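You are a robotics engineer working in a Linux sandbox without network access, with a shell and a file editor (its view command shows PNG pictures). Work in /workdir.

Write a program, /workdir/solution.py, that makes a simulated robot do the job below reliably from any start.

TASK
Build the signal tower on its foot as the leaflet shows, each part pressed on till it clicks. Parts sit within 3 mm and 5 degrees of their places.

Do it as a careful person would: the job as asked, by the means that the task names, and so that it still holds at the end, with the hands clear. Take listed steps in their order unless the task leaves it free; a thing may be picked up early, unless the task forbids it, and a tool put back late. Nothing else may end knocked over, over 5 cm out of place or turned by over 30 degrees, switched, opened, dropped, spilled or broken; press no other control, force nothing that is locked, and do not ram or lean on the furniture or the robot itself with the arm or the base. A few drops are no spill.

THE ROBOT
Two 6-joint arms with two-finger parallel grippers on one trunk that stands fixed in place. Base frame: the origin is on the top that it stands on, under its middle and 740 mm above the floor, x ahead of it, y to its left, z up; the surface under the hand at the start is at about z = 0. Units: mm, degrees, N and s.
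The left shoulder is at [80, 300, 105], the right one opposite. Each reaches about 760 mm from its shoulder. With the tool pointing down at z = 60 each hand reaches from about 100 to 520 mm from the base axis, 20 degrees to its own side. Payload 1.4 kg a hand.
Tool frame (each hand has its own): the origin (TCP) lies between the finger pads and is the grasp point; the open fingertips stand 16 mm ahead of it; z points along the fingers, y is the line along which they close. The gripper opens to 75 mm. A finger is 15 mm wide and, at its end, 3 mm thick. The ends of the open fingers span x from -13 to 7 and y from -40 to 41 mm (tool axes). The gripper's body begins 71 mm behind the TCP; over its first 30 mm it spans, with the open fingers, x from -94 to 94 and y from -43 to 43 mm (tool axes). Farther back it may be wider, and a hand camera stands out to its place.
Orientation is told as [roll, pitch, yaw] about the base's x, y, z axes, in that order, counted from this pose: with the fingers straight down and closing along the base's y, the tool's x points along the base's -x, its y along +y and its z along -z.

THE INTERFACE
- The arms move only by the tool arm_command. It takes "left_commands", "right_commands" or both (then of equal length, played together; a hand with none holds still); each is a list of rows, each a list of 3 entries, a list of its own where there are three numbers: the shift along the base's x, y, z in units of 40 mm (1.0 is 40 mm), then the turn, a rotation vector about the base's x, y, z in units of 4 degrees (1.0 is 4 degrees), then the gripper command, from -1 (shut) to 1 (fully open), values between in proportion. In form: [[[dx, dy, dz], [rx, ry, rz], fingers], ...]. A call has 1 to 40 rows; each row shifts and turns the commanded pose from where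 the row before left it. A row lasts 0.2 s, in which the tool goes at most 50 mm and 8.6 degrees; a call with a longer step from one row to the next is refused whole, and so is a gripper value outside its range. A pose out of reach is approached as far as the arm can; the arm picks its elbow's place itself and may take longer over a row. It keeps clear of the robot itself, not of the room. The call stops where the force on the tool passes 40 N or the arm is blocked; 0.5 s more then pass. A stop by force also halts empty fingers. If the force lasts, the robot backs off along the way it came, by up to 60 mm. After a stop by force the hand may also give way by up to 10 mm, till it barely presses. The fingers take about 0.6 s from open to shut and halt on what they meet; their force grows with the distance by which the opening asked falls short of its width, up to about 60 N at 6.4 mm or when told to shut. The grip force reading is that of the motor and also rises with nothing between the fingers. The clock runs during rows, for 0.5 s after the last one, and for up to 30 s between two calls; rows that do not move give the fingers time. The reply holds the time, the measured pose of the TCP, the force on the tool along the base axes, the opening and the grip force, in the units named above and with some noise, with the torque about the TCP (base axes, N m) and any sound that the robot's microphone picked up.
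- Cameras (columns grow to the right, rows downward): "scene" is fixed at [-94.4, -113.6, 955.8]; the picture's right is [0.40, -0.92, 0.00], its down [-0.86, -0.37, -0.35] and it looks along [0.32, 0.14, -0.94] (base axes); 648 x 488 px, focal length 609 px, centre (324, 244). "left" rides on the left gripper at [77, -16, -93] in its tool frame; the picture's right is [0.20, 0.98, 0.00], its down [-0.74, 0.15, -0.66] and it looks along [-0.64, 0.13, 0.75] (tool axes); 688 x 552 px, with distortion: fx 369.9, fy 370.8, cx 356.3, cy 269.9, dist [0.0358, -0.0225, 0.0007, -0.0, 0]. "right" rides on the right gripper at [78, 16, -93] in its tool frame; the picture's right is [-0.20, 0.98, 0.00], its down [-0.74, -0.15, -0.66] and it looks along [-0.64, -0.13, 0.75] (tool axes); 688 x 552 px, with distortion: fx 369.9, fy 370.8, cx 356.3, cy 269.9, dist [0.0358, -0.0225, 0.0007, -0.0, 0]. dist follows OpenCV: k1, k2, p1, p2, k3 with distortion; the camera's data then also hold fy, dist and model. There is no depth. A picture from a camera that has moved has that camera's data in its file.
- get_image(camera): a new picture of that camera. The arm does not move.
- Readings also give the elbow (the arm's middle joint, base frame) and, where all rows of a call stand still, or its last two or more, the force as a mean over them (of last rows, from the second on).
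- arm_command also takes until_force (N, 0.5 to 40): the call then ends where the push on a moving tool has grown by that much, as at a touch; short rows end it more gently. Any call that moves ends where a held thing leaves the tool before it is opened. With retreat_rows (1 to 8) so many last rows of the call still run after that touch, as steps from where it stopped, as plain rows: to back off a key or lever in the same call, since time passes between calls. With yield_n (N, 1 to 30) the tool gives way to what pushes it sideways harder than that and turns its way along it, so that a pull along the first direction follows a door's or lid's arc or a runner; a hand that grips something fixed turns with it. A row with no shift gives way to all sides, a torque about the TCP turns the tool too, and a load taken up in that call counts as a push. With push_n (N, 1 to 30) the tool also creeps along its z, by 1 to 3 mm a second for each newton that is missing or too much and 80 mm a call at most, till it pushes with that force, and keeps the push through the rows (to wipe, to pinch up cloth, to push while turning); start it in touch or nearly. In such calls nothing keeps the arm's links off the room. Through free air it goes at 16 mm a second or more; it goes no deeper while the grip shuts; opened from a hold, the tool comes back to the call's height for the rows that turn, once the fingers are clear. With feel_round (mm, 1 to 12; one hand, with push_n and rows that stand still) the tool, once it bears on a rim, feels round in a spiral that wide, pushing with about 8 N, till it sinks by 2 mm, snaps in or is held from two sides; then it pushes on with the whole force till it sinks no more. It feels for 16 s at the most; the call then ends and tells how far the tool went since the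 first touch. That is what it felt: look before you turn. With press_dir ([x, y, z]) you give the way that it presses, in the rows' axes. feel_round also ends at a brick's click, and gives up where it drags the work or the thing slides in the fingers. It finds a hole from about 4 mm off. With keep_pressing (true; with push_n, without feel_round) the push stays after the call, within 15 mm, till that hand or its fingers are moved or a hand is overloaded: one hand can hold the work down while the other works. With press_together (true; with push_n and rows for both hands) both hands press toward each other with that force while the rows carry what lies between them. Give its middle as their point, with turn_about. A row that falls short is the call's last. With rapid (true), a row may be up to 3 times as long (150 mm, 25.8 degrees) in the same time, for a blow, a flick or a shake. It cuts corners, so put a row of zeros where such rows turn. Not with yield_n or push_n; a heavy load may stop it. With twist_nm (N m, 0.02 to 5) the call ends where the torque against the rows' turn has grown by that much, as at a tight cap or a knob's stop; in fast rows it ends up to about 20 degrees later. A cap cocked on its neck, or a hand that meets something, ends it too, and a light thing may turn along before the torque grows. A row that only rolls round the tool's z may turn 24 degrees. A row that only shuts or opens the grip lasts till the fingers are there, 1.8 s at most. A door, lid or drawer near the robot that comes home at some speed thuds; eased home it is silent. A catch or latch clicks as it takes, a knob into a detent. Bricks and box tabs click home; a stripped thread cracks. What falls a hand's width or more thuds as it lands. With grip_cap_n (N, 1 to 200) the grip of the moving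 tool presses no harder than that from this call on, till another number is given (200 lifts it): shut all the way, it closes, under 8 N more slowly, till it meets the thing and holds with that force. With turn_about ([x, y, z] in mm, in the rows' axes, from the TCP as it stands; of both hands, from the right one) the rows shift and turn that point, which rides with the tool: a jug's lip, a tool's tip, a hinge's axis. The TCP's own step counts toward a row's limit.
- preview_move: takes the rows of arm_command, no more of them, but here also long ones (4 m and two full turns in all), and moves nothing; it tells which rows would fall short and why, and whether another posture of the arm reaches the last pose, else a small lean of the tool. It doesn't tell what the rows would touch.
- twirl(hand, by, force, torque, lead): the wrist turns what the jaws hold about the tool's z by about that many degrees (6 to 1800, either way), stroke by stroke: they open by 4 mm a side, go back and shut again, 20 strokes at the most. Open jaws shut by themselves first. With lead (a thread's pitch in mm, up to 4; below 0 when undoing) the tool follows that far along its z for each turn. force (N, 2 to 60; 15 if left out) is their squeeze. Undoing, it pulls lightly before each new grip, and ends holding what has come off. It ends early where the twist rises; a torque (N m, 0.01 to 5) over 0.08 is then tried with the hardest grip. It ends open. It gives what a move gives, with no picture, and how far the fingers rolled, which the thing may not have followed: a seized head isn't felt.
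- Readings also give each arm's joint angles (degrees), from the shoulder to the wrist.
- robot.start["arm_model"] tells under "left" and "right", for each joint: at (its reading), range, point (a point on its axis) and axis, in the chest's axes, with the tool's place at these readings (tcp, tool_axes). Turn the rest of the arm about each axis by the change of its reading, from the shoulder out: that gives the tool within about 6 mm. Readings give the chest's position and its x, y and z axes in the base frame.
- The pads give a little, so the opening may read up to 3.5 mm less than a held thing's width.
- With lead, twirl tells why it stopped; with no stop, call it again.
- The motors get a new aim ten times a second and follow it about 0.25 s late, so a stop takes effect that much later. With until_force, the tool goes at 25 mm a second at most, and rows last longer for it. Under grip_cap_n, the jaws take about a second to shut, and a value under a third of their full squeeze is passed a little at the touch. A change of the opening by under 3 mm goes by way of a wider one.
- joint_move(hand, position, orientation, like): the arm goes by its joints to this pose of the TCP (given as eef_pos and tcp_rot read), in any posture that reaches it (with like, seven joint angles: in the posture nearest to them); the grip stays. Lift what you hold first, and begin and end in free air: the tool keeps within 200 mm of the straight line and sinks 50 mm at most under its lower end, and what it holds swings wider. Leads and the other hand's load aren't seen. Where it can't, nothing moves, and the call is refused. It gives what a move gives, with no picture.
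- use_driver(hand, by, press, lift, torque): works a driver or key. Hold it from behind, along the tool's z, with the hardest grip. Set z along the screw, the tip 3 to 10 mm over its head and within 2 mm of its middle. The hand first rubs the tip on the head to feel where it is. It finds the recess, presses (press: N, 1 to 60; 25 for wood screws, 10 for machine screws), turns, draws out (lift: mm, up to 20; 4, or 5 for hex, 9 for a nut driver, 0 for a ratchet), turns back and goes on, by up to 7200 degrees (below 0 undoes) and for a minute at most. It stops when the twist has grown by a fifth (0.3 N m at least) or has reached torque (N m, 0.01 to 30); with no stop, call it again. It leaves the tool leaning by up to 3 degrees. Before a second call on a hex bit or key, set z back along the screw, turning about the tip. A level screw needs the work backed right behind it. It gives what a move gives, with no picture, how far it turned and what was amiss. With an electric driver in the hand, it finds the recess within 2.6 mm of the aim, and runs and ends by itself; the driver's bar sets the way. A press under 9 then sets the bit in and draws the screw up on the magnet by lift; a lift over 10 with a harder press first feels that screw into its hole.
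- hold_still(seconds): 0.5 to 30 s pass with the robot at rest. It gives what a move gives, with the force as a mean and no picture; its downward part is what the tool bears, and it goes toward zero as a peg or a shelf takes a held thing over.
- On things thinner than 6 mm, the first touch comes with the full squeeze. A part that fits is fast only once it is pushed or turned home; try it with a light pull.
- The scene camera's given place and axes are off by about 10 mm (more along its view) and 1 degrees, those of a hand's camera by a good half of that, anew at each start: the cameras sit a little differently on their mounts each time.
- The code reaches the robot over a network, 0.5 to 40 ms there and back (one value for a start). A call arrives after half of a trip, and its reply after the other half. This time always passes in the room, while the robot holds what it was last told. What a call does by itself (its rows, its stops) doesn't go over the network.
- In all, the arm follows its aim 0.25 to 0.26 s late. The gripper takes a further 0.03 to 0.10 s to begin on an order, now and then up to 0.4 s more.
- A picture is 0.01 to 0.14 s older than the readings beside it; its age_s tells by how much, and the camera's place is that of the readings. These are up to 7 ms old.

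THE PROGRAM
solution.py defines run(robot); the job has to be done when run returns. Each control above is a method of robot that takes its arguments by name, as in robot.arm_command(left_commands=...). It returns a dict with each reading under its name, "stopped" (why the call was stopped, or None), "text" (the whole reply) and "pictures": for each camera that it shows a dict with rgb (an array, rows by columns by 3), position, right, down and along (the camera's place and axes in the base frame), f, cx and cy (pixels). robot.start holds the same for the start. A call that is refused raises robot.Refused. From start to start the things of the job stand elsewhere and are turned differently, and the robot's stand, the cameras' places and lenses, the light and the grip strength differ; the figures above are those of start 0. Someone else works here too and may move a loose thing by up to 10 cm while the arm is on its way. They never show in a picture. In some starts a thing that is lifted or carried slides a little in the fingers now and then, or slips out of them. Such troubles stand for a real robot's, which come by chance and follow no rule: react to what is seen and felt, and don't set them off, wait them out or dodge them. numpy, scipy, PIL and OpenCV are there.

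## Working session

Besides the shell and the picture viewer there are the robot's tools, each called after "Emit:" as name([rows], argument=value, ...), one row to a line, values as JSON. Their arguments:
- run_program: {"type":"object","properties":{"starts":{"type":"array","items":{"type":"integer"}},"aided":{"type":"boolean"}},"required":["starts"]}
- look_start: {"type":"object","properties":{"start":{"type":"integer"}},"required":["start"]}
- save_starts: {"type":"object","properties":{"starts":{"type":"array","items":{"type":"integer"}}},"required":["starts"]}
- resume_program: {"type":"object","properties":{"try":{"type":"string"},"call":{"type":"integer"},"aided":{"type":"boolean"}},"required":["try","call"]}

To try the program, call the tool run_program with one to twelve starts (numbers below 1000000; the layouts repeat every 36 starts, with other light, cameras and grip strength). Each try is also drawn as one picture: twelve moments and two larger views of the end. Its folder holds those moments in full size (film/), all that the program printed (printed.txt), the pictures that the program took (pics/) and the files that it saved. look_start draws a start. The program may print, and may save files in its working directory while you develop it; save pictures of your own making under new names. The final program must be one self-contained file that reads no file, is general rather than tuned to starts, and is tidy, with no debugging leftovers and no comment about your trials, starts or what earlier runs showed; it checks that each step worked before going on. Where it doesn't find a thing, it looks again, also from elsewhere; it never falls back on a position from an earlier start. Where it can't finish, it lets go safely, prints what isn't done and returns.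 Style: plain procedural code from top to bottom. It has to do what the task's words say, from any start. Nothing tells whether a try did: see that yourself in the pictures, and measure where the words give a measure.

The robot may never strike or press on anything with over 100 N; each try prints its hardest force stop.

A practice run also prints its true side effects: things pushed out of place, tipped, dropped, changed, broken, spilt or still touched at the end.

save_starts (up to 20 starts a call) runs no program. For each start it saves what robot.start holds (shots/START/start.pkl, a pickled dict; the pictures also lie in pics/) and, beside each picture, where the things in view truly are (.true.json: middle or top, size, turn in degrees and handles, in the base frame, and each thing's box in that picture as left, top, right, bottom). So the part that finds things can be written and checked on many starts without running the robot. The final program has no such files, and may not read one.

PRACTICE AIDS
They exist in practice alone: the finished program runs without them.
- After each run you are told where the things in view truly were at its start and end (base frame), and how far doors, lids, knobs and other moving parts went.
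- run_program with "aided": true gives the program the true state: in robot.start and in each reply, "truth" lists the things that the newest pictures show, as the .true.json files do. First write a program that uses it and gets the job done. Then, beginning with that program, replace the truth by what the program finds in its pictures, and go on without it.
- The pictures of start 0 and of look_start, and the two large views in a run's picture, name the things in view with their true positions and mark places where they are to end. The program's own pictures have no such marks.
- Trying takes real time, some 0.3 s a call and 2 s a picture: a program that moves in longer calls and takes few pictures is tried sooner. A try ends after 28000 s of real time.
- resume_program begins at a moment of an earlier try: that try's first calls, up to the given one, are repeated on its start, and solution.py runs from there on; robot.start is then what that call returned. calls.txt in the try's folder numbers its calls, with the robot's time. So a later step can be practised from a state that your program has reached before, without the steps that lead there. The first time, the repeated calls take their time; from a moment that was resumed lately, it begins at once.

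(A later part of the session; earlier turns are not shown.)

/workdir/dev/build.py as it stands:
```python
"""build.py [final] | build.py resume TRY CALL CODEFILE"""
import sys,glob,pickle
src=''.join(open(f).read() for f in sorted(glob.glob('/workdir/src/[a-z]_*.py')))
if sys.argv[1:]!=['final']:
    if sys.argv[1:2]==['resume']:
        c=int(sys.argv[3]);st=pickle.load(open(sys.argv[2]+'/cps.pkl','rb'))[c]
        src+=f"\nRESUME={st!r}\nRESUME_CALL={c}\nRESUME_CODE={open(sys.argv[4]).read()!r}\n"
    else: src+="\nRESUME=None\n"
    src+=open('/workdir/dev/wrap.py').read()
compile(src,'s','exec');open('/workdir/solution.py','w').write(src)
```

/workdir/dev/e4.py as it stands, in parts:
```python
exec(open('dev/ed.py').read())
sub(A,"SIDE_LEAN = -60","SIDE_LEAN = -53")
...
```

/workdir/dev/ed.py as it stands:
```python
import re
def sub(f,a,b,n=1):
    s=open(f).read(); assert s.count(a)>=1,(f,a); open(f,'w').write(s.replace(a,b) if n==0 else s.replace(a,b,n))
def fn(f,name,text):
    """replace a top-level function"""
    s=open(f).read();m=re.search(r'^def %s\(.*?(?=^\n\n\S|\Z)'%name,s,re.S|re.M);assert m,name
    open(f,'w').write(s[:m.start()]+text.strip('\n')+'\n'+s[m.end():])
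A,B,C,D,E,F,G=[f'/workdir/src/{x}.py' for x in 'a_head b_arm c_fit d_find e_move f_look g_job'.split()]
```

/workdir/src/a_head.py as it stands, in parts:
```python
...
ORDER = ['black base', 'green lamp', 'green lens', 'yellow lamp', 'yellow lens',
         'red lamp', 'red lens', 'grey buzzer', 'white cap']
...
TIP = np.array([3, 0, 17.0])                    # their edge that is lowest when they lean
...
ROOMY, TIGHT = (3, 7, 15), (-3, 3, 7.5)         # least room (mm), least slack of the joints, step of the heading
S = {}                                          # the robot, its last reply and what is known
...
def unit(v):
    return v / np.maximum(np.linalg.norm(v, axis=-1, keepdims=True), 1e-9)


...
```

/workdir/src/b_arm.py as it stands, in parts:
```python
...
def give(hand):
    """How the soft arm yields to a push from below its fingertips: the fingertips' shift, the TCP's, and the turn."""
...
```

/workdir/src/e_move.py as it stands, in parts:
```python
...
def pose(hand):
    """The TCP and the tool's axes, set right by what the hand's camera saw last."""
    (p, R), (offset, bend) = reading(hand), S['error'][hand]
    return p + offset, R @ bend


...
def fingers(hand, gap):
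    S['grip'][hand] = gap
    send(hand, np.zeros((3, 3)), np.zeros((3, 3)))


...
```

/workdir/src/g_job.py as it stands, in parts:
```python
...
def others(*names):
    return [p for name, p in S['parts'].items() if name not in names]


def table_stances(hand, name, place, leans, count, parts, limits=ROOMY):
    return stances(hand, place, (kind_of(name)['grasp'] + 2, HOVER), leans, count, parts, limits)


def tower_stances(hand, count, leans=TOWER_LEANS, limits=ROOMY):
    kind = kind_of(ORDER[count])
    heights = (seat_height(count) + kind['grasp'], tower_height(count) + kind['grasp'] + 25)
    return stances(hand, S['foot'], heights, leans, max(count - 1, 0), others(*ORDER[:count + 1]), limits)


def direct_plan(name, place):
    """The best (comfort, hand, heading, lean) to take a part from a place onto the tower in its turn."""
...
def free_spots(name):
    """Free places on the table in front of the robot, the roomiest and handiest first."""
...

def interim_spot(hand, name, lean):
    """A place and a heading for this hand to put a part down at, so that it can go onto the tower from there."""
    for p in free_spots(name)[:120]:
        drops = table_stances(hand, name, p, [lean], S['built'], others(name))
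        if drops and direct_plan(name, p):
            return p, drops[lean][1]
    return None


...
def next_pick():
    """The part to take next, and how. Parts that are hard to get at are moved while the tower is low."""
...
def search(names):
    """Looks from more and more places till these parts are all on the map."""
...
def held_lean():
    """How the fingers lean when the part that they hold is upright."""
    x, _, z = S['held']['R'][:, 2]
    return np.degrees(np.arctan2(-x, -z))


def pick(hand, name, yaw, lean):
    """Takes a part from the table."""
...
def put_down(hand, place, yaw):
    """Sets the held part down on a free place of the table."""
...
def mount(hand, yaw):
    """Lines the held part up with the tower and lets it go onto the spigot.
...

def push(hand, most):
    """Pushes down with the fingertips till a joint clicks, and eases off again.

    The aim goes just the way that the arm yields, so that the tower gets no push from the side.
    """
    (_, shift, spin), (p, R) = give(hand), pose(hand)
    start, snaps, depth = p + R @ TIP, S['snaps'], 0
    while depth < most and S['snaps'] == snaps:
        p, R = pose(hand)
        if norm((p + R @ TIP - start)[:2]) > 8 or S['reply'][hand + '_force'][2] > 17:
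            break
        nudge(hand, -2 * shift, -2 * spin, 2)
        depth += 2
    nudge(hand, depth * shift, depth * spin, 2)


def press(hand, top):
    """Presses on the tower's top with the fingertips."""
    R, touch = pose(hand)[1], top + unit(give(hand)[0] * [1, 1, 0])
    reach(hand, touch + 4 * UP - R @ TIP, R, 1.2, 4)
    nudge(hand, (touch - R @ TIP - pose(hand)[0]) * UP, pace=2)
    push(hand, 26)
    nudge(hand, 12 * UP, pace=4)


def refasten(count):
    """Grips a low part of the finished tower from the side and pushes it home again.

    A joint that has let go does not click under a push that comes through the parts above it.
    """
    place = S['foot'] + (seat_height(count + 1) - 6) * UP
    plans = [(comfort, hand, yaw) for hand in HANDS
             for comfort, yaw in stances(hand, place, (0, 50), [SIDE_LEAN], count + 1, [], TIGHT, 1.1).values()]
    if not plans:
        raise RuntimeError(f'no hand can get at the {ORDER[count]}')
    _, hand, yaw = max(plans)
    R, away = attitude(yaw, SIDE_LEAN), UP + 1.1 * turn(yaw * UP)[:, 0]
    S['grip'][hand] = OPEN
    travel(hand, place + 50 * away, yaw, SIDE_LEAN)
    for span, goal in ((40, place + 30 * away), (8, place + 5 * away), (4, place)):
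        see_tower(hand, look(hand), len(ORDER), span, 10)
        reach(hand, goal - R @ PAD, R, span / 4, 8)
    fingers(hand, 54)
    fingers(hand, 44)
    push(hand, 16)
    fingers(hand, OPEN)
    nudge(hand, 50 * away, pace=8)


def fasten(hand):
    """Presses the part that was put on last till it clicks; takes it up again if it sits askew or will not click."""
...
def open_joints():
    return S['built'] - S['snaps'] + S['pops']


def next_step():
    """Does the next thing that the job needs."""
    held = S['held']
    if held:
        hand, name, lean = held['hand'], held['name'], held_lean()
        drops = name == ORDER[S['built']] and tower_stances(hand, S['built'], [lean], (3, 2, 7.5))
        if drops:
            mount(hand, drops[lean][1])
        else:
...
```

```bash
cd /workdir && cat > dev/e5.py <<'E'
exec(open('dev/ed.py').read())
sub(G,'''def push(hand, most):
    """Pushes down with the fingertips till a joint clicks, and eases off again.''','''def push(hand, most, snaps):
    """Pushes down with the fingertips till more than so many joints have clicked, and eases off again.''')
sub(G,"start, snaps, depth = p + R @ TIP, S['snaps'], 0","start, depth = p + R @ TIP, 0")
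sub(G,"    R, touch = pose(hand)[1], top + unit(give(hand)[0] * [1, 1, 0])\n","    R, touch, snaps = pose(hand)[1], top + unit(give(hand)[0] * [1, 1, 0]), S['snaps']\n")
sub(G,"push(hand, 26)","push(hand, 26, snaps)")
sub(G,"    fingers(hand, 54)\n    fingers(hand, 44)\n    push(hand, 16)","    fingers(hand, 54)\n    snaps = S['snaps']\n    fingers(hand, 44)\n    push(hand, 20, snaps)")
fn(G,'interim_spot','''
def drop_spots(hand, name, lean, limits):
    """Places and headings for this hand to put a part down at."""
    for p in free_spots(name)[:120]:
        for _, yaw in table_stances(hand, name, p, [lean], S['built'], others(name), limits).values():
            yield p, yaw


def interim_spot(hand, name, lean):
    """A place and a heading to put a part down at, so that it can go onto the tower from there."""
    return next((spot for spot in drop_spots(hand, name, lean, ROOMY) if direct_plan(name, spot[0])), None)
''')
fn(G,'next_step','''
def set_aside():
    """Puts the held part down, if it can where it will go onto the tower from."""
    hand, name, lean = S['held']['hand'], S['held']['name'], held_lean()
    spot = interim_spot(hand, name, lean) or next(drop_spots(hand, name, lean, TIGHT), None)
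    if not spot:
        raise RuntimeError(f'there is no place for the {name}')
    put_down(hand, *spot)


def fetch():
    """Picks up the part that is due, or one that has to be moved first."""
    due = ORDER[S['built']]
    search([due])
    if due not in S['parts']:
        S['not there'] = []
        raise RuntimeError(f'the {due} does not show anywhere')
    name, (_, hand, yaw, lean) = next_pick()
    S['failed'].append((hand, S['parts'][name], yaw, lean))
    pick(hand, name, yaw, lean)
    S['failed'].pop()


def next_step():
    """Does the next thing that the job needs."""
    if S['held']:
        hand, lean = S['held']['hand'], held_lean()
        drops = S['held']['name'] == ORDER[S['built']] and tower_stances(hand, S['built'], [lean], (3, 2, 7.5))
        if drops:
            mount(hand, drops[lean][1])
        else:
            set_aside()
    elif S['snaps'] < S['awaited']:
        fasten(S['hand'])
    elif S['built'] < len(ORDER):
        fetch()
    else:
        S['repairs'] += 1
        refasten((open_joints() + S['repairs'] - 2) % 3)
''')
E
python3 dev/e5.py; python3 dev/build.py
```

```text
(no output)
```

Emit:
run_program(starts=[120,133,146,159,112,125,138,151,164,177,126,143], aided=true)

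```text
start 120: the program ran to its end; ended at 878 s after 692 calls; force stops 0; side effects: none; picture: runs/039_start120/film.png
truly, at the start (base frame, mm): black terminal base middle [185.0, 224.0, 15.0], turned -148.0 degrees; green lamp unit middle [137.0, -241.0, 19.0], turned 2.0 degrees; green lens middle [-1.0, 141.0, 19.0], turned 143.0 degrees; yellow lamp unit middle [279.0, 221.0, 19.0], turned -100.0 degrees; yellow lens middle [350.0, -174.0, 19.0], turned 56.0 degrees; red lamp unit middle [118.0, -34.0, 19.0], turned 70.0 degrees; red lens middle [261.0, -203.0, 19.0], turned -89.0 degrees; grey buzzer middle [104.0, -120.0, 14.0], turned 159.0 degrees; white top cap middle [280.0, 83.0, 9.0], turned -134.0 degrees; brass air fitting middle [175.0, 412.0, 20.0], turned -90.0 degrees; brass air fitting middle [175.0, 458.0, 20.0], turned -90.0 degrees; leaflet middle [528.0, -24.0, 133.0], turned -87.0 degrees; leaflet middle [499.0, 620.0, 133.0], turned -90.0 degrees
truly, at the end (base frame, mm): black terminal base middle [230.0, -80.0, 41.0], turned 116.0 degrees; green lamp unit middle [230.0, -80.0, 70.0], turned -44.0 degrees; green lens middle [-1.0, 141.0, 19.0], turned 143.0 degrees; yellow lamp unit middle [279.0, 221.0, 19.0], turned -100.0 degrees; yellow lens middle [350.0, -174.0, 19.0], turned 56.0 degrees; red lamp unit middle [118.0, -34.0, 19.0], turned 70.0 degrees; red lens middle [263.0, -210.0, 19.0], turned -94.0 degrees; grey buzzer middle [104.0, -120.0, 14.0], turned 159.0 degrees; white top cap middle [280.0, 83.0, 9.0], turned -134.0 degrees; orange finger pin middle [270.0, 355.0, 24.0], turned -90.0 degrees; orange finger pin middle [270.0, 395.0, 24.0], turned -90.0 degrees; orange finger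 pin middle [270.0, 435.0, 24.0], turned -90.0 degrees; brass air fitting middle [175.0, 412.0, 20.0], turned -90.0 degrees; leaflet middle [499.0, 620.0, 133.0], turned -90.0 degrees; leaflet middle [528.0, -24.0, 133.0], turned -87.0 degrees
something holds the right hand back
[72] left hand out of reach, approached as far as the arm can: row 1 (row 1: the arm would meet the robot's body; short by 7.0 mm and 1.0 degrees)
the left arm stopped: out of reach
something holds the right hand back
[93] left hand out of reach, approached as far as the arm can: row 2 (row 2: the arm would meet the robot's body; short by 5.0 mm and 0.0 degrees)
the left arm stopped: out of reach
[99] left hand out of reach, approached as far as the arm can: row 2 (row 2: the arm would meet the robot's body; short by 8.0 mm and 0.0 degrees)
the left arm stopped: out of reach
something holds the right hand back
[119] left hand out of reach, approached as far as the arm can: row 2 (row 2: the arm would meet the robot's body; short by 8.0 mm and 0.0 degrees)
the left arm stopped: out of reach
something holds the right hand back
[139] left hand out of reach, approached as far as the arm can: row 2 (row 2: the arm would meet the robot's body; short by 4.0 mm and 0.0 degrees)
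the left arm stopped: out of reach
the green lamp does not sit right
the green lamp does not sit right
the green lamp does not sit right
the green lamp does not sit right
the green lamp does not sit right
the green lamp does not sit right
the green lamp does not sit right
the green lamp does not sit right
the green lamp does not sit right
the green lamp does not sit right
the green lamp does not sit right
the green lamp does not sit right
the green lamp does not sit right
the green lamp does not sit right
the green lamp does not sit right
the green lamp does not sit right
the green lamp does not sit right
the green lamp does not sit right
the green lamp does not sit right
the green lamp does not sit right
the green lamp does not sit right
the green lamp does not sit right
the green lamp does not sit right
the green lamp does not sit right
the green lamp does not sit right
the green lamp does not sit right
the green lamp does not sit right
the green lamp does not sit right
the green lamp does not sit right
the green lamp does not sit right
the green lamp does not sit right
the green lamp does not sit right
the green lamp does not sit right
END built 2 snaps 1 pops 0 calls 692 pics 188 real 1827 cpu 186

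start 133: the program ran to its end; ended at 350 s after 305 calls; force stops 0; side effects: none; picture: runs/039_start133/film.png
truly, at the start (base frame, mm): black terminal base middle [230.0, 88.0, 15.0], turned 4.0 degrees; green lamp unit middle [193.0, -374.0, 19.0], turned 12.0 degrees; green lens middle [174.0, -210.0, 19.0], turned 14.0 degrees; yellow lamp unit middle [30.0, 104.0, 19.0], turned 64.0 degrees; yellow lens middle [297.0, -279.0, 19.0], turned -82.0 degrees; red lamp unit middle [380.0, -240.0, 19.0], turned 66.0 degrees; red lens middle [334.0, 50.0, 19.0], turned 79.0 degrees; grey buzzer middle [378.0, -407.0, 14.0], turned 70.0 degrees; white top cap middle [372.0, -66.0, 9.0], turned -166.0 degrees; orange finger pin middle [320.0, 305.0, 24.0], turned -90.0 degrees; orange finger pin middle [320.0, 345.0, 24.0], turned -90.0 degrees; orange finger pin middle [320.0, 385.0, 24.0], turned -90.0 degrees; orange finger pin middle [320.0, 425.0, 24.0], turned -90.0 degrees; leaflet middle [537.0, -126.0, 133.0], turned -92.0 degrees; leaflet middle [549.0, 570.0, 133.0], turned -90.0 degrees
truly, at the end (base frame, mm): black terminal base middle [280.0, -130.0, 41.0], turned -26.0 degrees; green lamp unit middle [280.0, -130.0, 69.0], turned 123.0 degrees; green lens middle [280.0, -130.0, 81.0], turned 28.0 degrees; yellow lamp unit middle [280.0, -130.0, 113.0], turned 143.0 degrees; yellow lens middle [280.0, -130.0, 125.0], turned -34.0 degrees; red lamp unit middle [280.0, -130.0, 158.0], turned 95.0 degrees; red lens middle [280.0, -130.0, 169.0], turned 65.0 degrees; grey buzzer middle [280.0, -130.0, 196.0], turned 127.0 degrees; white top cap middle [280.0, -130.0, 213.0], turned -90.0 degrees; brass air fitting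 middle [225.0, 362.0, 20.0], turned -90.0 degrees; brass air fitting middle [225.0, 408.0, 20.0], turned -90.0 degrees; orange finger pin middle [320.0, 385.0, 24.0], turned -90.0 degrees; orange finger pin middle [320.0, 345.0, 24.0], turned -90.0 degrees; orange finger pin middle [320.0, 305.0, 24.0], turned -90.0 degrees; leaflet middle [537.0, -126.0, 133.0], turned -92.0 degrees; leaflet middle [549.0, 570.0, 133.0], turned -90.0 degrees
the green lens is not where it was
END built 9 snaps 9 pops 0 calls 305 pics 97 real 818 cpu 62

start 146: the program ran to its end; ended at 410 s after 357 calls; force stops 0; side effects: none; picture: runs/039_start146/film.png
truly, at the start (base frame, mm): black terminal base middle [123.0, 161.0, 15.0], turned -147.0 degrees; green lamp unit middle [174.0, -394.0, 19.0], turned -63.0 degrees; green lens middle [340.0, 26.0, 19.0], turned -176.0 degrees; yellow lamp unit middle [115.0, -82.0, 19.0], turned -106.0 degrees; yellow lens middle [198.0, -213.0, 19.0], turned -122.0 degrees; red lamp unit middle [394.0, -81.0, 19.0], turned -146.0 degrees; red lens middle [351.0, -343.0, 19.0], turned 104.0 degrees; grey buzzer middle [322.0, -213.0, 14.0], turned -160.0 degrees; white top cap middle [350.0, 144.0, 9.0], turned -154.0 degrees; orange finger pin middle [320.0, 305.0, 24.0], turned -90.0 degrees; orange finger pin middle [320.0, 345.0, 24.0], turned -90.0 degrees; orange finger pin middle [320.0, 385.0, 24.0], turned -90.0 degrees; orange finger pin middle [320.0, 425.0, 24.0], turned -90.0 degrees; brass air fitting middle [225.0, 362.0, 20.0], turned -90.0 degrees; leaflet middle [579.0, -86.0, 133.0], turned -94.0 degrees; leaflet middle [549.0, 570.0, 133.0], turned -90.0 degrees
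truly, at the end (base frame, mm): black terminal base middle [280.0, -130.0, 41.0], turned 151.0 degrees; green lamp unit middle [280.0, -130.0, 69.0], turned 61.0 degrees; green lens middle [280.0, -130.0, 81.0], turned 171.0 degrees; yellow lamp unit middle [280.0, -130.0, 113.0], turned -130.0 degrees; yellow lens middle [280.0, -130.0, 125.0], turned -84.0 degrees; red lamp unit middle [280.0, -130.0, 158.0], turned -98.0 degrees; red lens middle [280.0, -130.0, 169.0], turned 150.0 degrees; grey buzzer middle [280.0, -130.0, 196.0], turned 142.0 degrees; white top cap middle [280.0, -130.0, 213.0], turned -175.0 degrees; brass air fitting middle [225.0, 362.0, 20.0], turned -90.0 degrees; brass air fitting middle [225.0, 408.0, 20.0], turned -90.0 degrees; orange finger pin middle [320.0, 345.0, 24.0], turned -90.0 degrees; orange finger pin middle [320.0, 385.0, 24.0], turned -90.0 degrees; orange finger pin middle [320.0, 305.0, 24.0], turned -90.0 degrees; leaflet middle [549.0, 570.0, 133.0], turned -90.0 degrees; leaflet middle [579.0, -86.0, 133.0], turned -94.0 degrees
[303] heard: snap, pop, pop, pop
the right arm has no clear way
[307] right hand out of reach, approached as far as the arm can: row 4 (row 4: joint 4 at its end (1 is at the shoulder); short by 7.0 mm and 0.0 degrees)
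END built 9 snaps 12 pops 3 calls 357 pics 109 real 927 cpu 67

start 159: the program ran to its end; ended at 427 s after 379 calls; force stops 0; side effects: none; picture: runs/039_start159/film.png
truly, at the start (base frame, mm): black terminal base middle [250.0, 88.0, 15.0], turned -165.0 degrees; green lamp unit middle [382.0, -82.0, 19.0], turned -55.0 degrees; green lens middle [315.0, -168.0, 19.0], turned -180.0 degrees; yellow lamp unit middle [181.0, 174.0, 19.0], turned -14.0 degrees; yellow lens middle [190.0, -22.0, 19.0], turned 13.0 degrees; red lamp unit middle [100.0, -117.0, 19.0], turned -40.0 degrees; red lens middle [358.0, 151.0, 19.0], turned -33.0 degrees; grey buzzer middle [395.0, -203.0, 14.0], turned 78.0 degrees; white top cap middle [148.0, 251.0, 9.0], turned -85.0 degrees; orange finger pin middle [320.0, 405.0, 24.0], turned -90.0 degrees; orange finger pin middle [320.0, 445.0, 24.0], turned -90.0 degrees; leaflet middle [576.0, -21.0, 133.0], turned -91.0 degrees; leaflet middle [549.0, 670.0, 133.0], turned -90.0 degrees
truly, at the end (base frame, mm): black terminal base middle [280.0, -30.0, 41.0], turned -178.0 degrees; green lamp unit middle [280.0, -30.0, 69.0], turned -71.0 degrees; green lens middle [280.0, -30.0, 81.0], turned -97.0 degrees; yellow lamp unit middle [280.0, -30.0, 113.0], turned -38.0 degrees; yellow lens middle [280.0, -30.0, 125.0], turned -5.0 degrees; red lamp unit middle [280.0, -30.0, 158.0], turned 4.0 degrees; red lens middle [280.0, -30.0, 169.0], turned -24.0 degrees; grey buzzer middle [280.0, -30.0, 196.0], turned 112.0 degrees; white top cap middle [280.0, -30.0, 213.0], turned -121.0 degrees; orange finger pin middle [320.0, 405.0, 24.0], turned -90.0 degrees; brass air fitting middle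 [225.0, 462.0, 20.0], turned -90.0 degrees; leaflet middle [576.0, -21.0, 133.0], turned -91.0 degrees; leaflet middle [549.0, 670.0, 133.0], turned -90.0 degrees
[16] right hand out of reach, approached as far as the arm can: row 1 (row 1: the arm would meet the robot's body; short by 4.0 mm and 0.0 degrees)
the right arm stopped: out of reach
[18] right hand out of reach, approached as far as the arm can: row 2 (row 2: the arm would meet the other arm; short by 3.0 mm and 0.0 degrees)
the green lamp is not where it was
[282] heard: pop
END built 9 snaps 10 pops 1 calls 379 pics 109 real 973 cpu 71

start 112: the program crashed; ended at 7 s after 5 calls; force stops 0; side effects: none; picture: runs/039_start112/film.png
truly, at the start (base frame, mm): black terminal base middle [412.0, -47.0, 15.0], turned 58.0 degrees; green lamp unit middle [308.0, -236.0, 19.0], turned -33.0 degrees; green lens middle [201.0, 42.0, 19.0], turned -45.0 degrees; yellow lamp unit middle [305.0, 74.0, 19.0], turned -89.0 degrees; yellow lens middle [156.0, -53.0, 19.0], turned -90.0 degrees; red lamp unit middle [267.0, -36.0, 19.0], turned 96.0 degrees; red lens middle [136.0, -223.0, 19.0], turned -160.0 degrees; grey buzzer middle [332.0, -361.0, 14.0], turned 169.0 degrees; white top cap middle [341.0, 178.0, 9.0], turned 144.0 degrees; orange finger pin middle [320.0, 345.0, 24.0], turned -90.0 degrees; orange finger pin middle [320.0, 385.0, 24.0], turned -90.0 degrees; orange finger pin middle [320.0, 425.0, 24.0], turned -90.0 degrees; brass air fitting middle [225.0, 408.0, 20.0], turned -90.0 degrees; leaflet middle [580.0, -152.0, 133.0], turned -88.0 degrees; leaflet middle [549.0, 570.0, 133.0], turned -90.0 degrees
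truly, at the end (base frame, mm): black terminal base middle [412.0, -47.0, 15.0], turned 58.0 degrees; green lamp unit middle [308.0, -236.0, 19.0], turned -33.0 degrees; green lens middle [201.0, 42.0, 19.0], turned -45.0 degrees; yellow lamp unit middle [305.0, 74.0, 19.0], turned -89.0 degrees; yellow lens middle [156.0, -53.0, 19.0], turned -90.0 degrees; red lamp unit middle [267.0, -36.0, 19.0], turned 96.0 degrees; red lens middle [136.0, -223.0, 19.0], turned -160.0 degrees; grey buzzer middle [332.0, -361.0, 14.0], turned 169.0 degrees; white top cap middle [341.0, 178.0, 9.0], turned 144.0 degrees; orange finger pin middle [320.0, 385.0, 24.0], turned -90.0 degrees; orange finger pin middle [320.0, 345.0, 24.0], turned -90.0 degrees; orange finger pin middle [320.0, 425.0, 24.0], turned -90.0 degrees; orange finger pin middle [320.0, 305.0, 24.0], turned -90.0 degrees; leaflet middle [580.0, -152.0, 133.0], turned -88.0 degrees; leaflet middle [549.0, 570.0, 133.0], turned -90.0 degrees
END built 0 snaps 0 pops 0 calls 5 pics 3 real 19 cpu 4
Traceback (most recent call last):
  File "solution.py", line 1372, in run
    _run(_Spy(robot))
    ~~~~^^^^^^^^^^^^^
  File "solution.py", line 1289, in run
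    survey()
    ~~~~~~^^
  File "solution.py", line 1337, in w
    out = fn(*a, **k)
  File "solution.py", line 1045, in survey
    travel(hand, S['foot'] + 90 * UP, bearing(hand, S['foot']), 15)
    ~~~~~~^^^^^^^^^^^^^^^^^^^^^^^^^^^^^^^^^^^^^^^^^^^^^^^^^^^^^^^^^
  File "solution.py", line 1337, in w
    out = fn(*a, **k)
  File "solution.py", line 762, in travel
    raise RuntimeError(f'the {hand} hand does not reach {p.round()}')
RuntimeError: the left hand does not reach [ 320. -141.   90.]

start 125: the program ran to its end; ended at 360 s after 331 calls; force stops 0; side effects: none; picture: runs/039_start125/film.png
truly, at the start (base frame, mm): black terminal base middle [137.0, -4.0, 15.0], turned 34.0 degrees; green lamp unit middle [210.0, -141.0, 19.0], turned -92.0 degrees; green lens middle [138.0, 137.0, 19.0], turned -54.0 degrees; yellow lamp unit middle [418.0, 241.0, 19.0], turned -117.0 degrees; yellow lens middle [285.0, -292.0, 19.0], turned 0.0 degrees; red lamp unit middle [292.0, 157.0, 19.0], turned -12.0 degrees; red lens middle [353.0, -166.0, 19.0], turned -53.0 degrees; grey buzzer middle [317.0, 79.0, 14.0], turned 14.0 degrees; white top cap middle [405.0, -9.0, 9.0], turned 33.0 degrees; orange finger pin middle [320.0, 445.0, 24.0], turned -90.0 degrees; orange finger pin middle [320.0, 485.0, 24.0], turned -90.0 degrees; brass air fitting middle [225.0, 462.0, 20.0], turned -90.0 degrees; orange finger pin middle [320.0, 525.0, 24.0], turned -90.0 degrees; brass air fitting middle [225.0, 508.0, 20.0], turned -90.0 degrees; leaflet middle [584.0, 7.0, 133.0], turned -92.0 degrees; leaflet middle [549.0, 670.0, 133.0], turned -90.0 degrees
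truly, at the end (base frame, mm): black terminal base middle [280.0, -30.0, 41.0], turned -7.0 degrees; green lamp unit middle [280.0, -30.0, 69.0], turned -59.0 degrees; green lens middle [280.0, -30.0, 81.0], turned -98.0 degrees; yellow lamp unit middle [280.0, -30.0, 113.0], turned -162.0 degrees; yellow lens middle [280.0, -30.0, 125.0], turned 63.0 degrees; red lamp unit middle [280.0, -30.0, 158.0], turned -25.0 degrees; red lens middle [280.0, -30.0, 169.0], turned -27.0 degrees; grey buzzer middle [280.0, -30.0, 196.0], turned 14.0 degrees; white top cap middle [280.0, -30.0, 213.0], turned 48.0 degrees; leaflet middle [549.0, 670.0, 133.0], turned -90.0 degrees
[268] heard: pop
END built 9 snaps 10 pops 1 calls 331 pics 96 real 829 cpu 54

start 138: the program ran to its end; ended at 334 s after 296 calls; force stops 0; side effects: none; picture: runs/039_start138/film.png
truly, at the start (base frame, mm): black terminal base middle [219.0, 56.0, 15.0], turned -103.0 degrees; green lamp unit middle [207.0, -94.0, 19.0], turned 96.0 degrees; green lens middle [204.0, 205.0, 19.0], turned 104.0 degrees; yellow lamp unit middle [345.0, 94.0, 19.0], turned 6.0 degrees; yellow lens middle [272.0, -188.0, 19.0], turned -1.0 degrees; red lamp unit middle [292.0, 188.0, 19.0], turned -63.0 degrees; red lens middle [385.0, -58.0, 19.0], turned 151.0 degrees; grey buzzer middle [285.0, -289.0, 14.0], turned 173.0 degrees; white top cap middle [100.0, -23.0, 9.0], turned 103.0 degrees; orange finger pin middle [320.0, 405.0, 24.0], turned -90.0 degrees; orange finger pin middle [320.0, 445.0, 24.0], turned -90.0 degrees; brass air fitting middle [225.0, 462.0, 20.0], turned -90.0 degrees; orange finger pin middle [320.0, 525.0, 24.0], turned -90.0 degrees; brass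 air fitting middle [225.0, 508.0, 20.0], turned -90.0 degrees; leaflet middle [582.0, -7.0, 133.0], turned -91.0 degrees; leaflet middle [549.0, 670.0, 133.0], turned -90.0 degrees
truly, at the end (base frame, mm): black terminal base middle [280.0, -30.0, 41.0], turned -103.0 degrees; green lamp unit middle [280.0, -30.0, 69.0], turned 92.0 degrees; green lens middle [280.0, -30.0, 81.0], turned 35.0 degrees; yellow lamp unit middle [280.0, -30.0, 113.0], turned -15.0 degrees; yellow lens middle [280.0, -30.0, 125.0], turned 37.0 degrees; red lamp unit middle [280.0, -30.0, 158.0], turned -77.0 degrees; red lens middle [280.0, -30.0, 169.0], turned 179.0 degrees; grey buzzer middle [280.0, -30.0, 196.0], turned -125.0 degrees; white top cap middle [280.0, -30.0, 213.0], turned -3.0 degrees; orange finger pin middle [320.0, 405.0, 24.0], turned -90.0 degrees; leaflet middle [549.0, 670.0, 133.0], turned -90.0 degrees; leaflet middle [582.0, -7.0, 133.0], turned -91.0 degrees
[281] heard: snap, pop
END built 9 snaps 10 pops 1 calls 296 pics 94 real 763 cpu 55

start 151: the program ran to its end; ended at 356 s after 324 calls; force stops 0; side effects: none; picture: runs/039_start151/film.png
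truly, at the start (base frame, mm): black terminal base middle [182.0, -24.0, 15.0], turned 170.0 degrees; green lamp unit middle [179.0, -210.0, 19.0], turned -167.0 degrees; green lens middle [7.0, 102.0, 19.0], turned -110.0 degrees; yellow lamp unit middle [388.0, 259.0, 19.0], turned -105.0 degrees; yellow lens middle [436.0, 160.0, 19.0], turned -133.0 degrees; red lamp unit middle [256.0, 84.0, 19.0], turned 141.0 degrees; red lens middle [98.0, -111.0, 19.0], turned -124.0 degrees; grey buzzer middle [289.0, -166.0, 14.0], turned 104.0 degrees; white top cap middle [273.0, 233.0, 9.0], turned -174.0 degrees; orange finger pin middle [320.0, 405.0, 24.0], turned -90.0 degrees; orange finger pin middle [320.0, 445.0, 24.0], turned -90.0 degrees; leaflet middle [481.0, -120.0, 133.0], turned -97.0 degrees; brass air fitting middle [225.0, 508.0, 20.0], turned -90.0 degrees; leaflet middle [549.0, 670.0, 133.0], turned -90.0 degrees
truly, at the end (base frame, mm): black terminal base middle [280.0, -30.0, 41.0], turned -176.0 degrees; green lamp unit middle [280.0, -30.0, 69.0], turned -146.0 degrees; green lens middle [280.0, -30.0, 81.0], turned -95.0 degrees; yellow lamp unit middle [280.0, -30.0, 113.0], turned -156.0 degrees; yellow lens middle [280.0, -30.0, 125.0], turned -121.0 degrees; red lamp unit middle [280.0, -30.0, 158.0], turned 134.0 degrees; red lens middle [280.0, -30.0, 169.0], turned -84.0 degrees; grey buzzer middle [280.0, -30.0, 196.0], turned 79.0 degrees; white top cap middle [280.0, -30.0, 213.0], turned 169.0 degrees; orange finger pin middle [320.0, 405.0, 24.0], turned -90.0 degrees; orange finger pin middle [320.0, 445.0, 24.0], turned -90.0 degrees; brass air fitting middle [225.0, 462.0, 20.0], turned -90.0 degrees; leaflet middle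 [481.0, -120.0, 133.0], turned -97.0 degrees; leaflet middle [549.0, 670.0, 133.0], turned -90.0 degrees
[305] heard: pop
END built 9 snaps 10 pops 1 calls 324 pics 97 real 823 cpu 62

start 164: the program ran to its end; ended at 380 s after 335 calls; force stops 0; side effects: none; picture: runs/039_start164/film.png
truly, at the start (base frame, mm): black terminal base middle [229.0, 83.0, 15.0], turned 98.0 degrees; green lamp unit middle [255.0, -315.0, 19.0], turned 160.0 degrees; green lens middle [354.0, 260.0, 19.0], turned -25.0 degrees; yellow lamp unit middle [196.0, 298.0, 19.0], turned -34.0 degrees; yellow lens middle [252.0, -133.0, 19.0], turned -162.0 degrees; red lamp unit middle [326.0, 79.0, 19.0], turned 108.0 degrees; red lens middle [139.0, -148.0, 19.0], turned 114.0 degrees; grey buzzer middle [377.0, -41.0, 14.0], turned 17.0 degrees; white top cap middle [172.0, -41.0, 9.0], turned 125.0 degrees; orange finger pin middle [320.0, 405.0, 24.0], turned -90.0 degrees; brass air fitting middle [225.0, 462.0, 20.0], turned -90.0 degrees; orange finger pin middle [320.0, 525.0, 24.0], turned -90.0 degrees; brass air fitting middle [225.0, 508.0, 20.0], turned -90.0 degrees; leaflet middle [536.0, 33.0, 133.0], turned -88.0 degrees; leaflet middle [549.0, 670.0, 133.0], turned -90.0 degrees
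truly, at the end (base frame, mm): black terminal base middle [280.0, -30.0, 41.0], turned 93.0 degrees; green lamp unit middle [280.0, -30.0, 69.0], turned -116.0 degrees; green lens middle [280.0, -30.0, 81.0], turned -72.0 degrees; yellow lamp unit middle [280.0, -30.0, 113.0], turned -118.0 degrees; yellow lens middle [280.0, -30.0, 125.0], turned 176.0 degrees; red lamp unit middle [280.0, -30.0, 158.0], turned 151.0 degrees; red lens middle [280.0, -30.0, 169.0], turned 137.0 degrees; grey buzzer middle [280.0, -30.0, 196.0], turned 21.0 degrees; white top cap middle [280.0, -30.0, 213.0], turned 139.0 degrees; orange finger pin middle [320.0, 405.0, 24.0], turned -90.0 degrees; brass air fitting middle [225.0, 462.0, 20.0], turned -90.0 degrees; leaflet middle [549.0, 670.0, 133.0], turned -90.0 degrees; leaflet middle [536.0, 33.0, 133.0], turned -88.0 degrees
[217] heard: snap, pop
the right arm has no clear way
END built 9 snaps 10 pops 1 calls 335 pics 103 real 864 cpu 62

start 177: the program crashed; ended at 353 s after 312 calls; force stops 0; side effects: none; picture: runs/039_start177/film.png
truly, at the start (base frame, mm): black terminal base middle [368.0, 109.0, 15.0], turned -2.0 degrees; green lamp unit middle [218.0, -216.0, 19.0], turned 161.0 degrees; green lens middle [327.0, -61.0, 19.0], turned -107.0 degrees; yellow lamp unit middle [241.0, 246.0, 19.0], turned 80.0 degrees; yellow lens middle [145.0, 17.0, 19.0], turned -134.0 degrees; red lamp unit middle [-35.0, 116.0, 19.0], turned -142.0 degrees; red lens middle [133.0, -89.0, 19.0], turned -172.0 degrees; grey buzzer middle [224.0, -119.0, 14.0], turned 4.0 degrees; white top cap middle [112.0, 175.0, 9.0], turned -145.0 degrees; orange finger pin middle [270.0, 405.0, 24.0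], turned -90.0 degrees; orange finger pin middle [270.0, 445.0, 24.0], turned -90.0 degrees; leaflet middle [526.0, -37.0, 133.0], turned -96.0 degrees; brass air fitting middle [175.0, 508.0, 20.0], turned -90.0 degrees; leaflet middle [499.0, 670.0, 133.0], turned -90.0 degrees
truly, at the end (base frame, mm): black terminal base middle [230.0, -30.0, 41.0], turned -33.0 degrees; green lamp unit middle [230.0, -30.0, 69.0], turned 92.0 degrees; green lens middle [230.0, -30.0, 81.0], turned -76.0 degrees; yellow lamp unit middle [230.0, -30.0, 113.0], turned 78.0 degrees; yellow lens middle [230.0, -30.0, 125.0], turned -151.0 degrees; red lamp unit middle [230.0, -30.0, 158.0], turned -118.0 degrees; red lens middle [230.0, -30.0, 169.0], turned 115.0 degrees; grey buzzer middle [230.0, -30.0, 196.0], turned -47.0 degrees; white top cap middle [230.0, -30.0, 213.0], turned 143.0 degrees; orange finger pin middle [270.0, 405.0, 24.0], turned -90.0 degrees; orange finger pin middle [270.0, 445.0, 24.0], turned -90.0 degrees; orange finger pin middle [270.0, 485.0, 24.0], turned -90.0 degrees; brass air fitting middle [175.0, 462.0, 20.0], turned -90.0 degrees; orange finger pin middle [270.0, 525.0, 24.0], turned -90.0 degrees; brass air fitting middle [175.0, 508.0, 20.0], turned -90.0 degrees; leaflet middle [526.0, -37.0, 133.0], turned -96.0 degrees
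the yellow lamp is not where it was
[275] right hand out of reach, approached as far as the arm can: row 2 (row 2: the arm would meet the robot's body; short by 8.0 mm and 0.0 degrees)
the right arm stopped: out of reach
END built 9 snaps 9 pops 0 calls 312 pics 102 real 810 cpu 57
Traceback (most recent call last):
  File "solution.py", line 1372, in run
    _run(_Spy(robot))
    ~~~~^^^^^^^^^^^^^
  File "solution.py", line 1301, in run
    park(hand)
    ~~~~^^^^^^
  File "solution.py", line 1337, in w
    out = fn(*a, **k)
  File "solution.py", line 753, in park
    go_to_angles(hand, S['park'][hand], 20)
    ~~~~~~~~~~~~^^^^^^^^^^^^^^^^^^^^^^^^^^^
  File "solution.py", line 741, in go_to_angles
    raise RuntimeError(f'the {hand} arm has no clear way')
RuntimeError: the right arm has no clear way

start 126: the program ran to its end; ended at 542 s after 429 calls; force stops 0; side effects: none; picture: runs/039_start126/film.png
truly, at the start (base frame, mm): black terminal base middle [244.0, 297.0, 15.0], turned 28.0 degrees; green lamp unit middle [-18.0, -177.0, 19.0], turned 78.0 degrees; green lens middle [170.0, 77.0, 19.0], turned 74.0 degrees; yellow lamp unit middle [390.0, 209.0, 19.0], turned 143.0 degrees; yellow lens middle [293.0, 24.0, 19.0], turned 149.0 degrees; red lamp unit middle [88.0, 75.0, 19.0], turned 104.0 degrees; red lens middle [288.0, -196.0, 19.0], turned -24.0 degrees; grey buzzer middle [162.0, -249.0, 14.0], turned 152.0 degrees; white top cap middle [163.0, -143.0, 9.0], turned -23.0 degrees; leaflet middle [454.0, -107.0, 133.0], turned -86.0 degrees; orange finger pin middle [220.0, 445.0, 24.0], turned -90.0 degrees; orange finger pin middle [220.0, 485.0, 24.0], turned -90.0 degrees; orange finger pin middle [220.0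, 525.0, 24.0], turned -90.0 degrees; brass air fitting middle [125.0, 462.0, 20.0], turned -90.0 degrees; brass air fitting middle [125.0, 508.0, 20.0], turned -90.0 degrees; leaflet middle [449.0, 670.0, 133.0], turned -90.0 degrees
truly, at the end (base frame, mm): black terminal base middle [180.0, -30.0, 41.0], turned -71.0 degrees; green lamp unit middle [180.0, -30.0, 69.0], turned 93.0 degrees; green lens middle [180.0, -30.0, 81.0], turned 52.0 degrees; yellow lamp unit middle [180.0, -30.0, 113.0], turned 75.0 degrees; yellow lens middle [180.0, -30.0, 125.0], turned 129.0 degrees; red lamp unit middle [180.0, -30.0, 158.0], turned 177.0 degrees; red lens middle [180.0, -30.0, 169.0], turned 18.0 degrees; grey buzzer middle [180.0, -30.0, 196.0], turned -87.0 degrees; white top cap middle [180.0, -30.0, 213.0], turned -74.0 degrees; orange finger pin middle [220.0, 405.0, 24.0], turned -90.0 degrees; orange finger pin middle [220.0, 445.0, 24.0], turned -90.0 degrees; orange finger pin middle [220.0, 485.0, 24.0], turned -90.0 degrees; leaflet middle [454.0, -107.0, 133.0], turned -86.0 degrees; leaflet middle [449.0, 670.0, 133.0], turned -90.0 degrees
[70] left hand out of reach, approached as far as the arm can: row 2 (row 2: the arm would meet the robot's body; short by 7.0 mm and 0.0 degrees)
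the left arm stopped: out of reach
the right arm has no clear way
[81] left hand out of reach, approached as far as the arm can: row 2 (row 2: the arm would meet the robot's body; short by 3.0 mm and 0.0 degrees)
the left arm stopped: out of reach
the right arm has no clear way
[93] left hand out of reach, approached as far as the arm can: row 2 (row 2: the arm would meet the robot's body; short by 4.0 mm and 0.0 degrees)
the left arm stopped: out of reach
something holds the right hand back
the right arm has no clear way
the green lens is not where it was
the green lens has been moved
[235] heard: snap, pop
the right arm has no clear way
END built 9 snaps 10 pops 1 calls 429 pics 128 real 1133 cpu 91

start 143: the program ran to its end; ended at 406 s after 340 calls; force stops 0; side effects: none; picture: runs/039_start143/film.png
truly, at the start (base frame, mm): black terminal base middle [274.0, -48.0, 15.0], turned 143.0 degrees; green lamp unit middle [108.0, -134.0, 19.0], turned 28.0 degrees; green lens middle [94.0, 54.0, 19.0], turned 104.0 degrees; yellow lamp unit middle [173.0, 326.0, 19.0], turned 70.0 degrees; yellow lens middle [185.0, 56.0, 19.0], turned -92.0 degrees; red lamp unit middle [308.0, 320.0, 19.0], turned 8.0 degrees; red lens middle [398.0, -127.0, 19.0], turned -48.0 degrees; grey buzzer middle [227.0, -204.0, 14.0], turned -159.0 degrees; white top cap middle [352.0, 217.0, 9.0], turned -111.0 degrees; leaflet middle [586.0, 90.0, 133.0], turned -90.0 degrees; brass air fitting middle [225.0, 562.0, 20.0], turned -90.0 degrees; orange finger pin middle [320.0, 625.0, 24.0], turned -90.0 degrees; brass air fitting middle [225.0, 608.0, 20.0], turned -90.0 degrees
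truly, at the end (base frame, mm): black terminal base middle [280.0, 70.0, 41.0], turned 152.0 degrees; green lamp unit middle [280.0, 70.0, 69.0], turned 81.0 degrees; green lens middle [280.0, 70.0, 81.0], turned -161.0 degrees; yellow lamp unit middle [280.0, 70.0, 113.0], turned 52.0 degrees; yellow lens middle [280.0, 70.0, 125.0], turned -27.0 degrees; red lamp unit middle [280.0, 70.0, 158.0], turned -74.0 degrees; red lens middle [280.0, 70.0, 169.0], turned -42.0 degrees; grey buzzer middle [280.0, 70.0, 196.0], turned -147.0 degrees; white top cap middle [280.0, 70.0, 213.0], turned -142.0 degrees; leaflet middle [586.0, 90.0, 133.0], turned -90.0 degrees
the yellow lamp is not where it was
[17] left hand out of reach, approached as far as the arm can: row 6 (row 6: joint 4 at its end (1 is at the shoulder); short by 10.0 mm and 0.0 degrees)
the red lamp is not where it was
[325] heard: snap, pop
END built 9 snaps 10 pops 1 calls 340 pics 104 real 895 cpu 68
```

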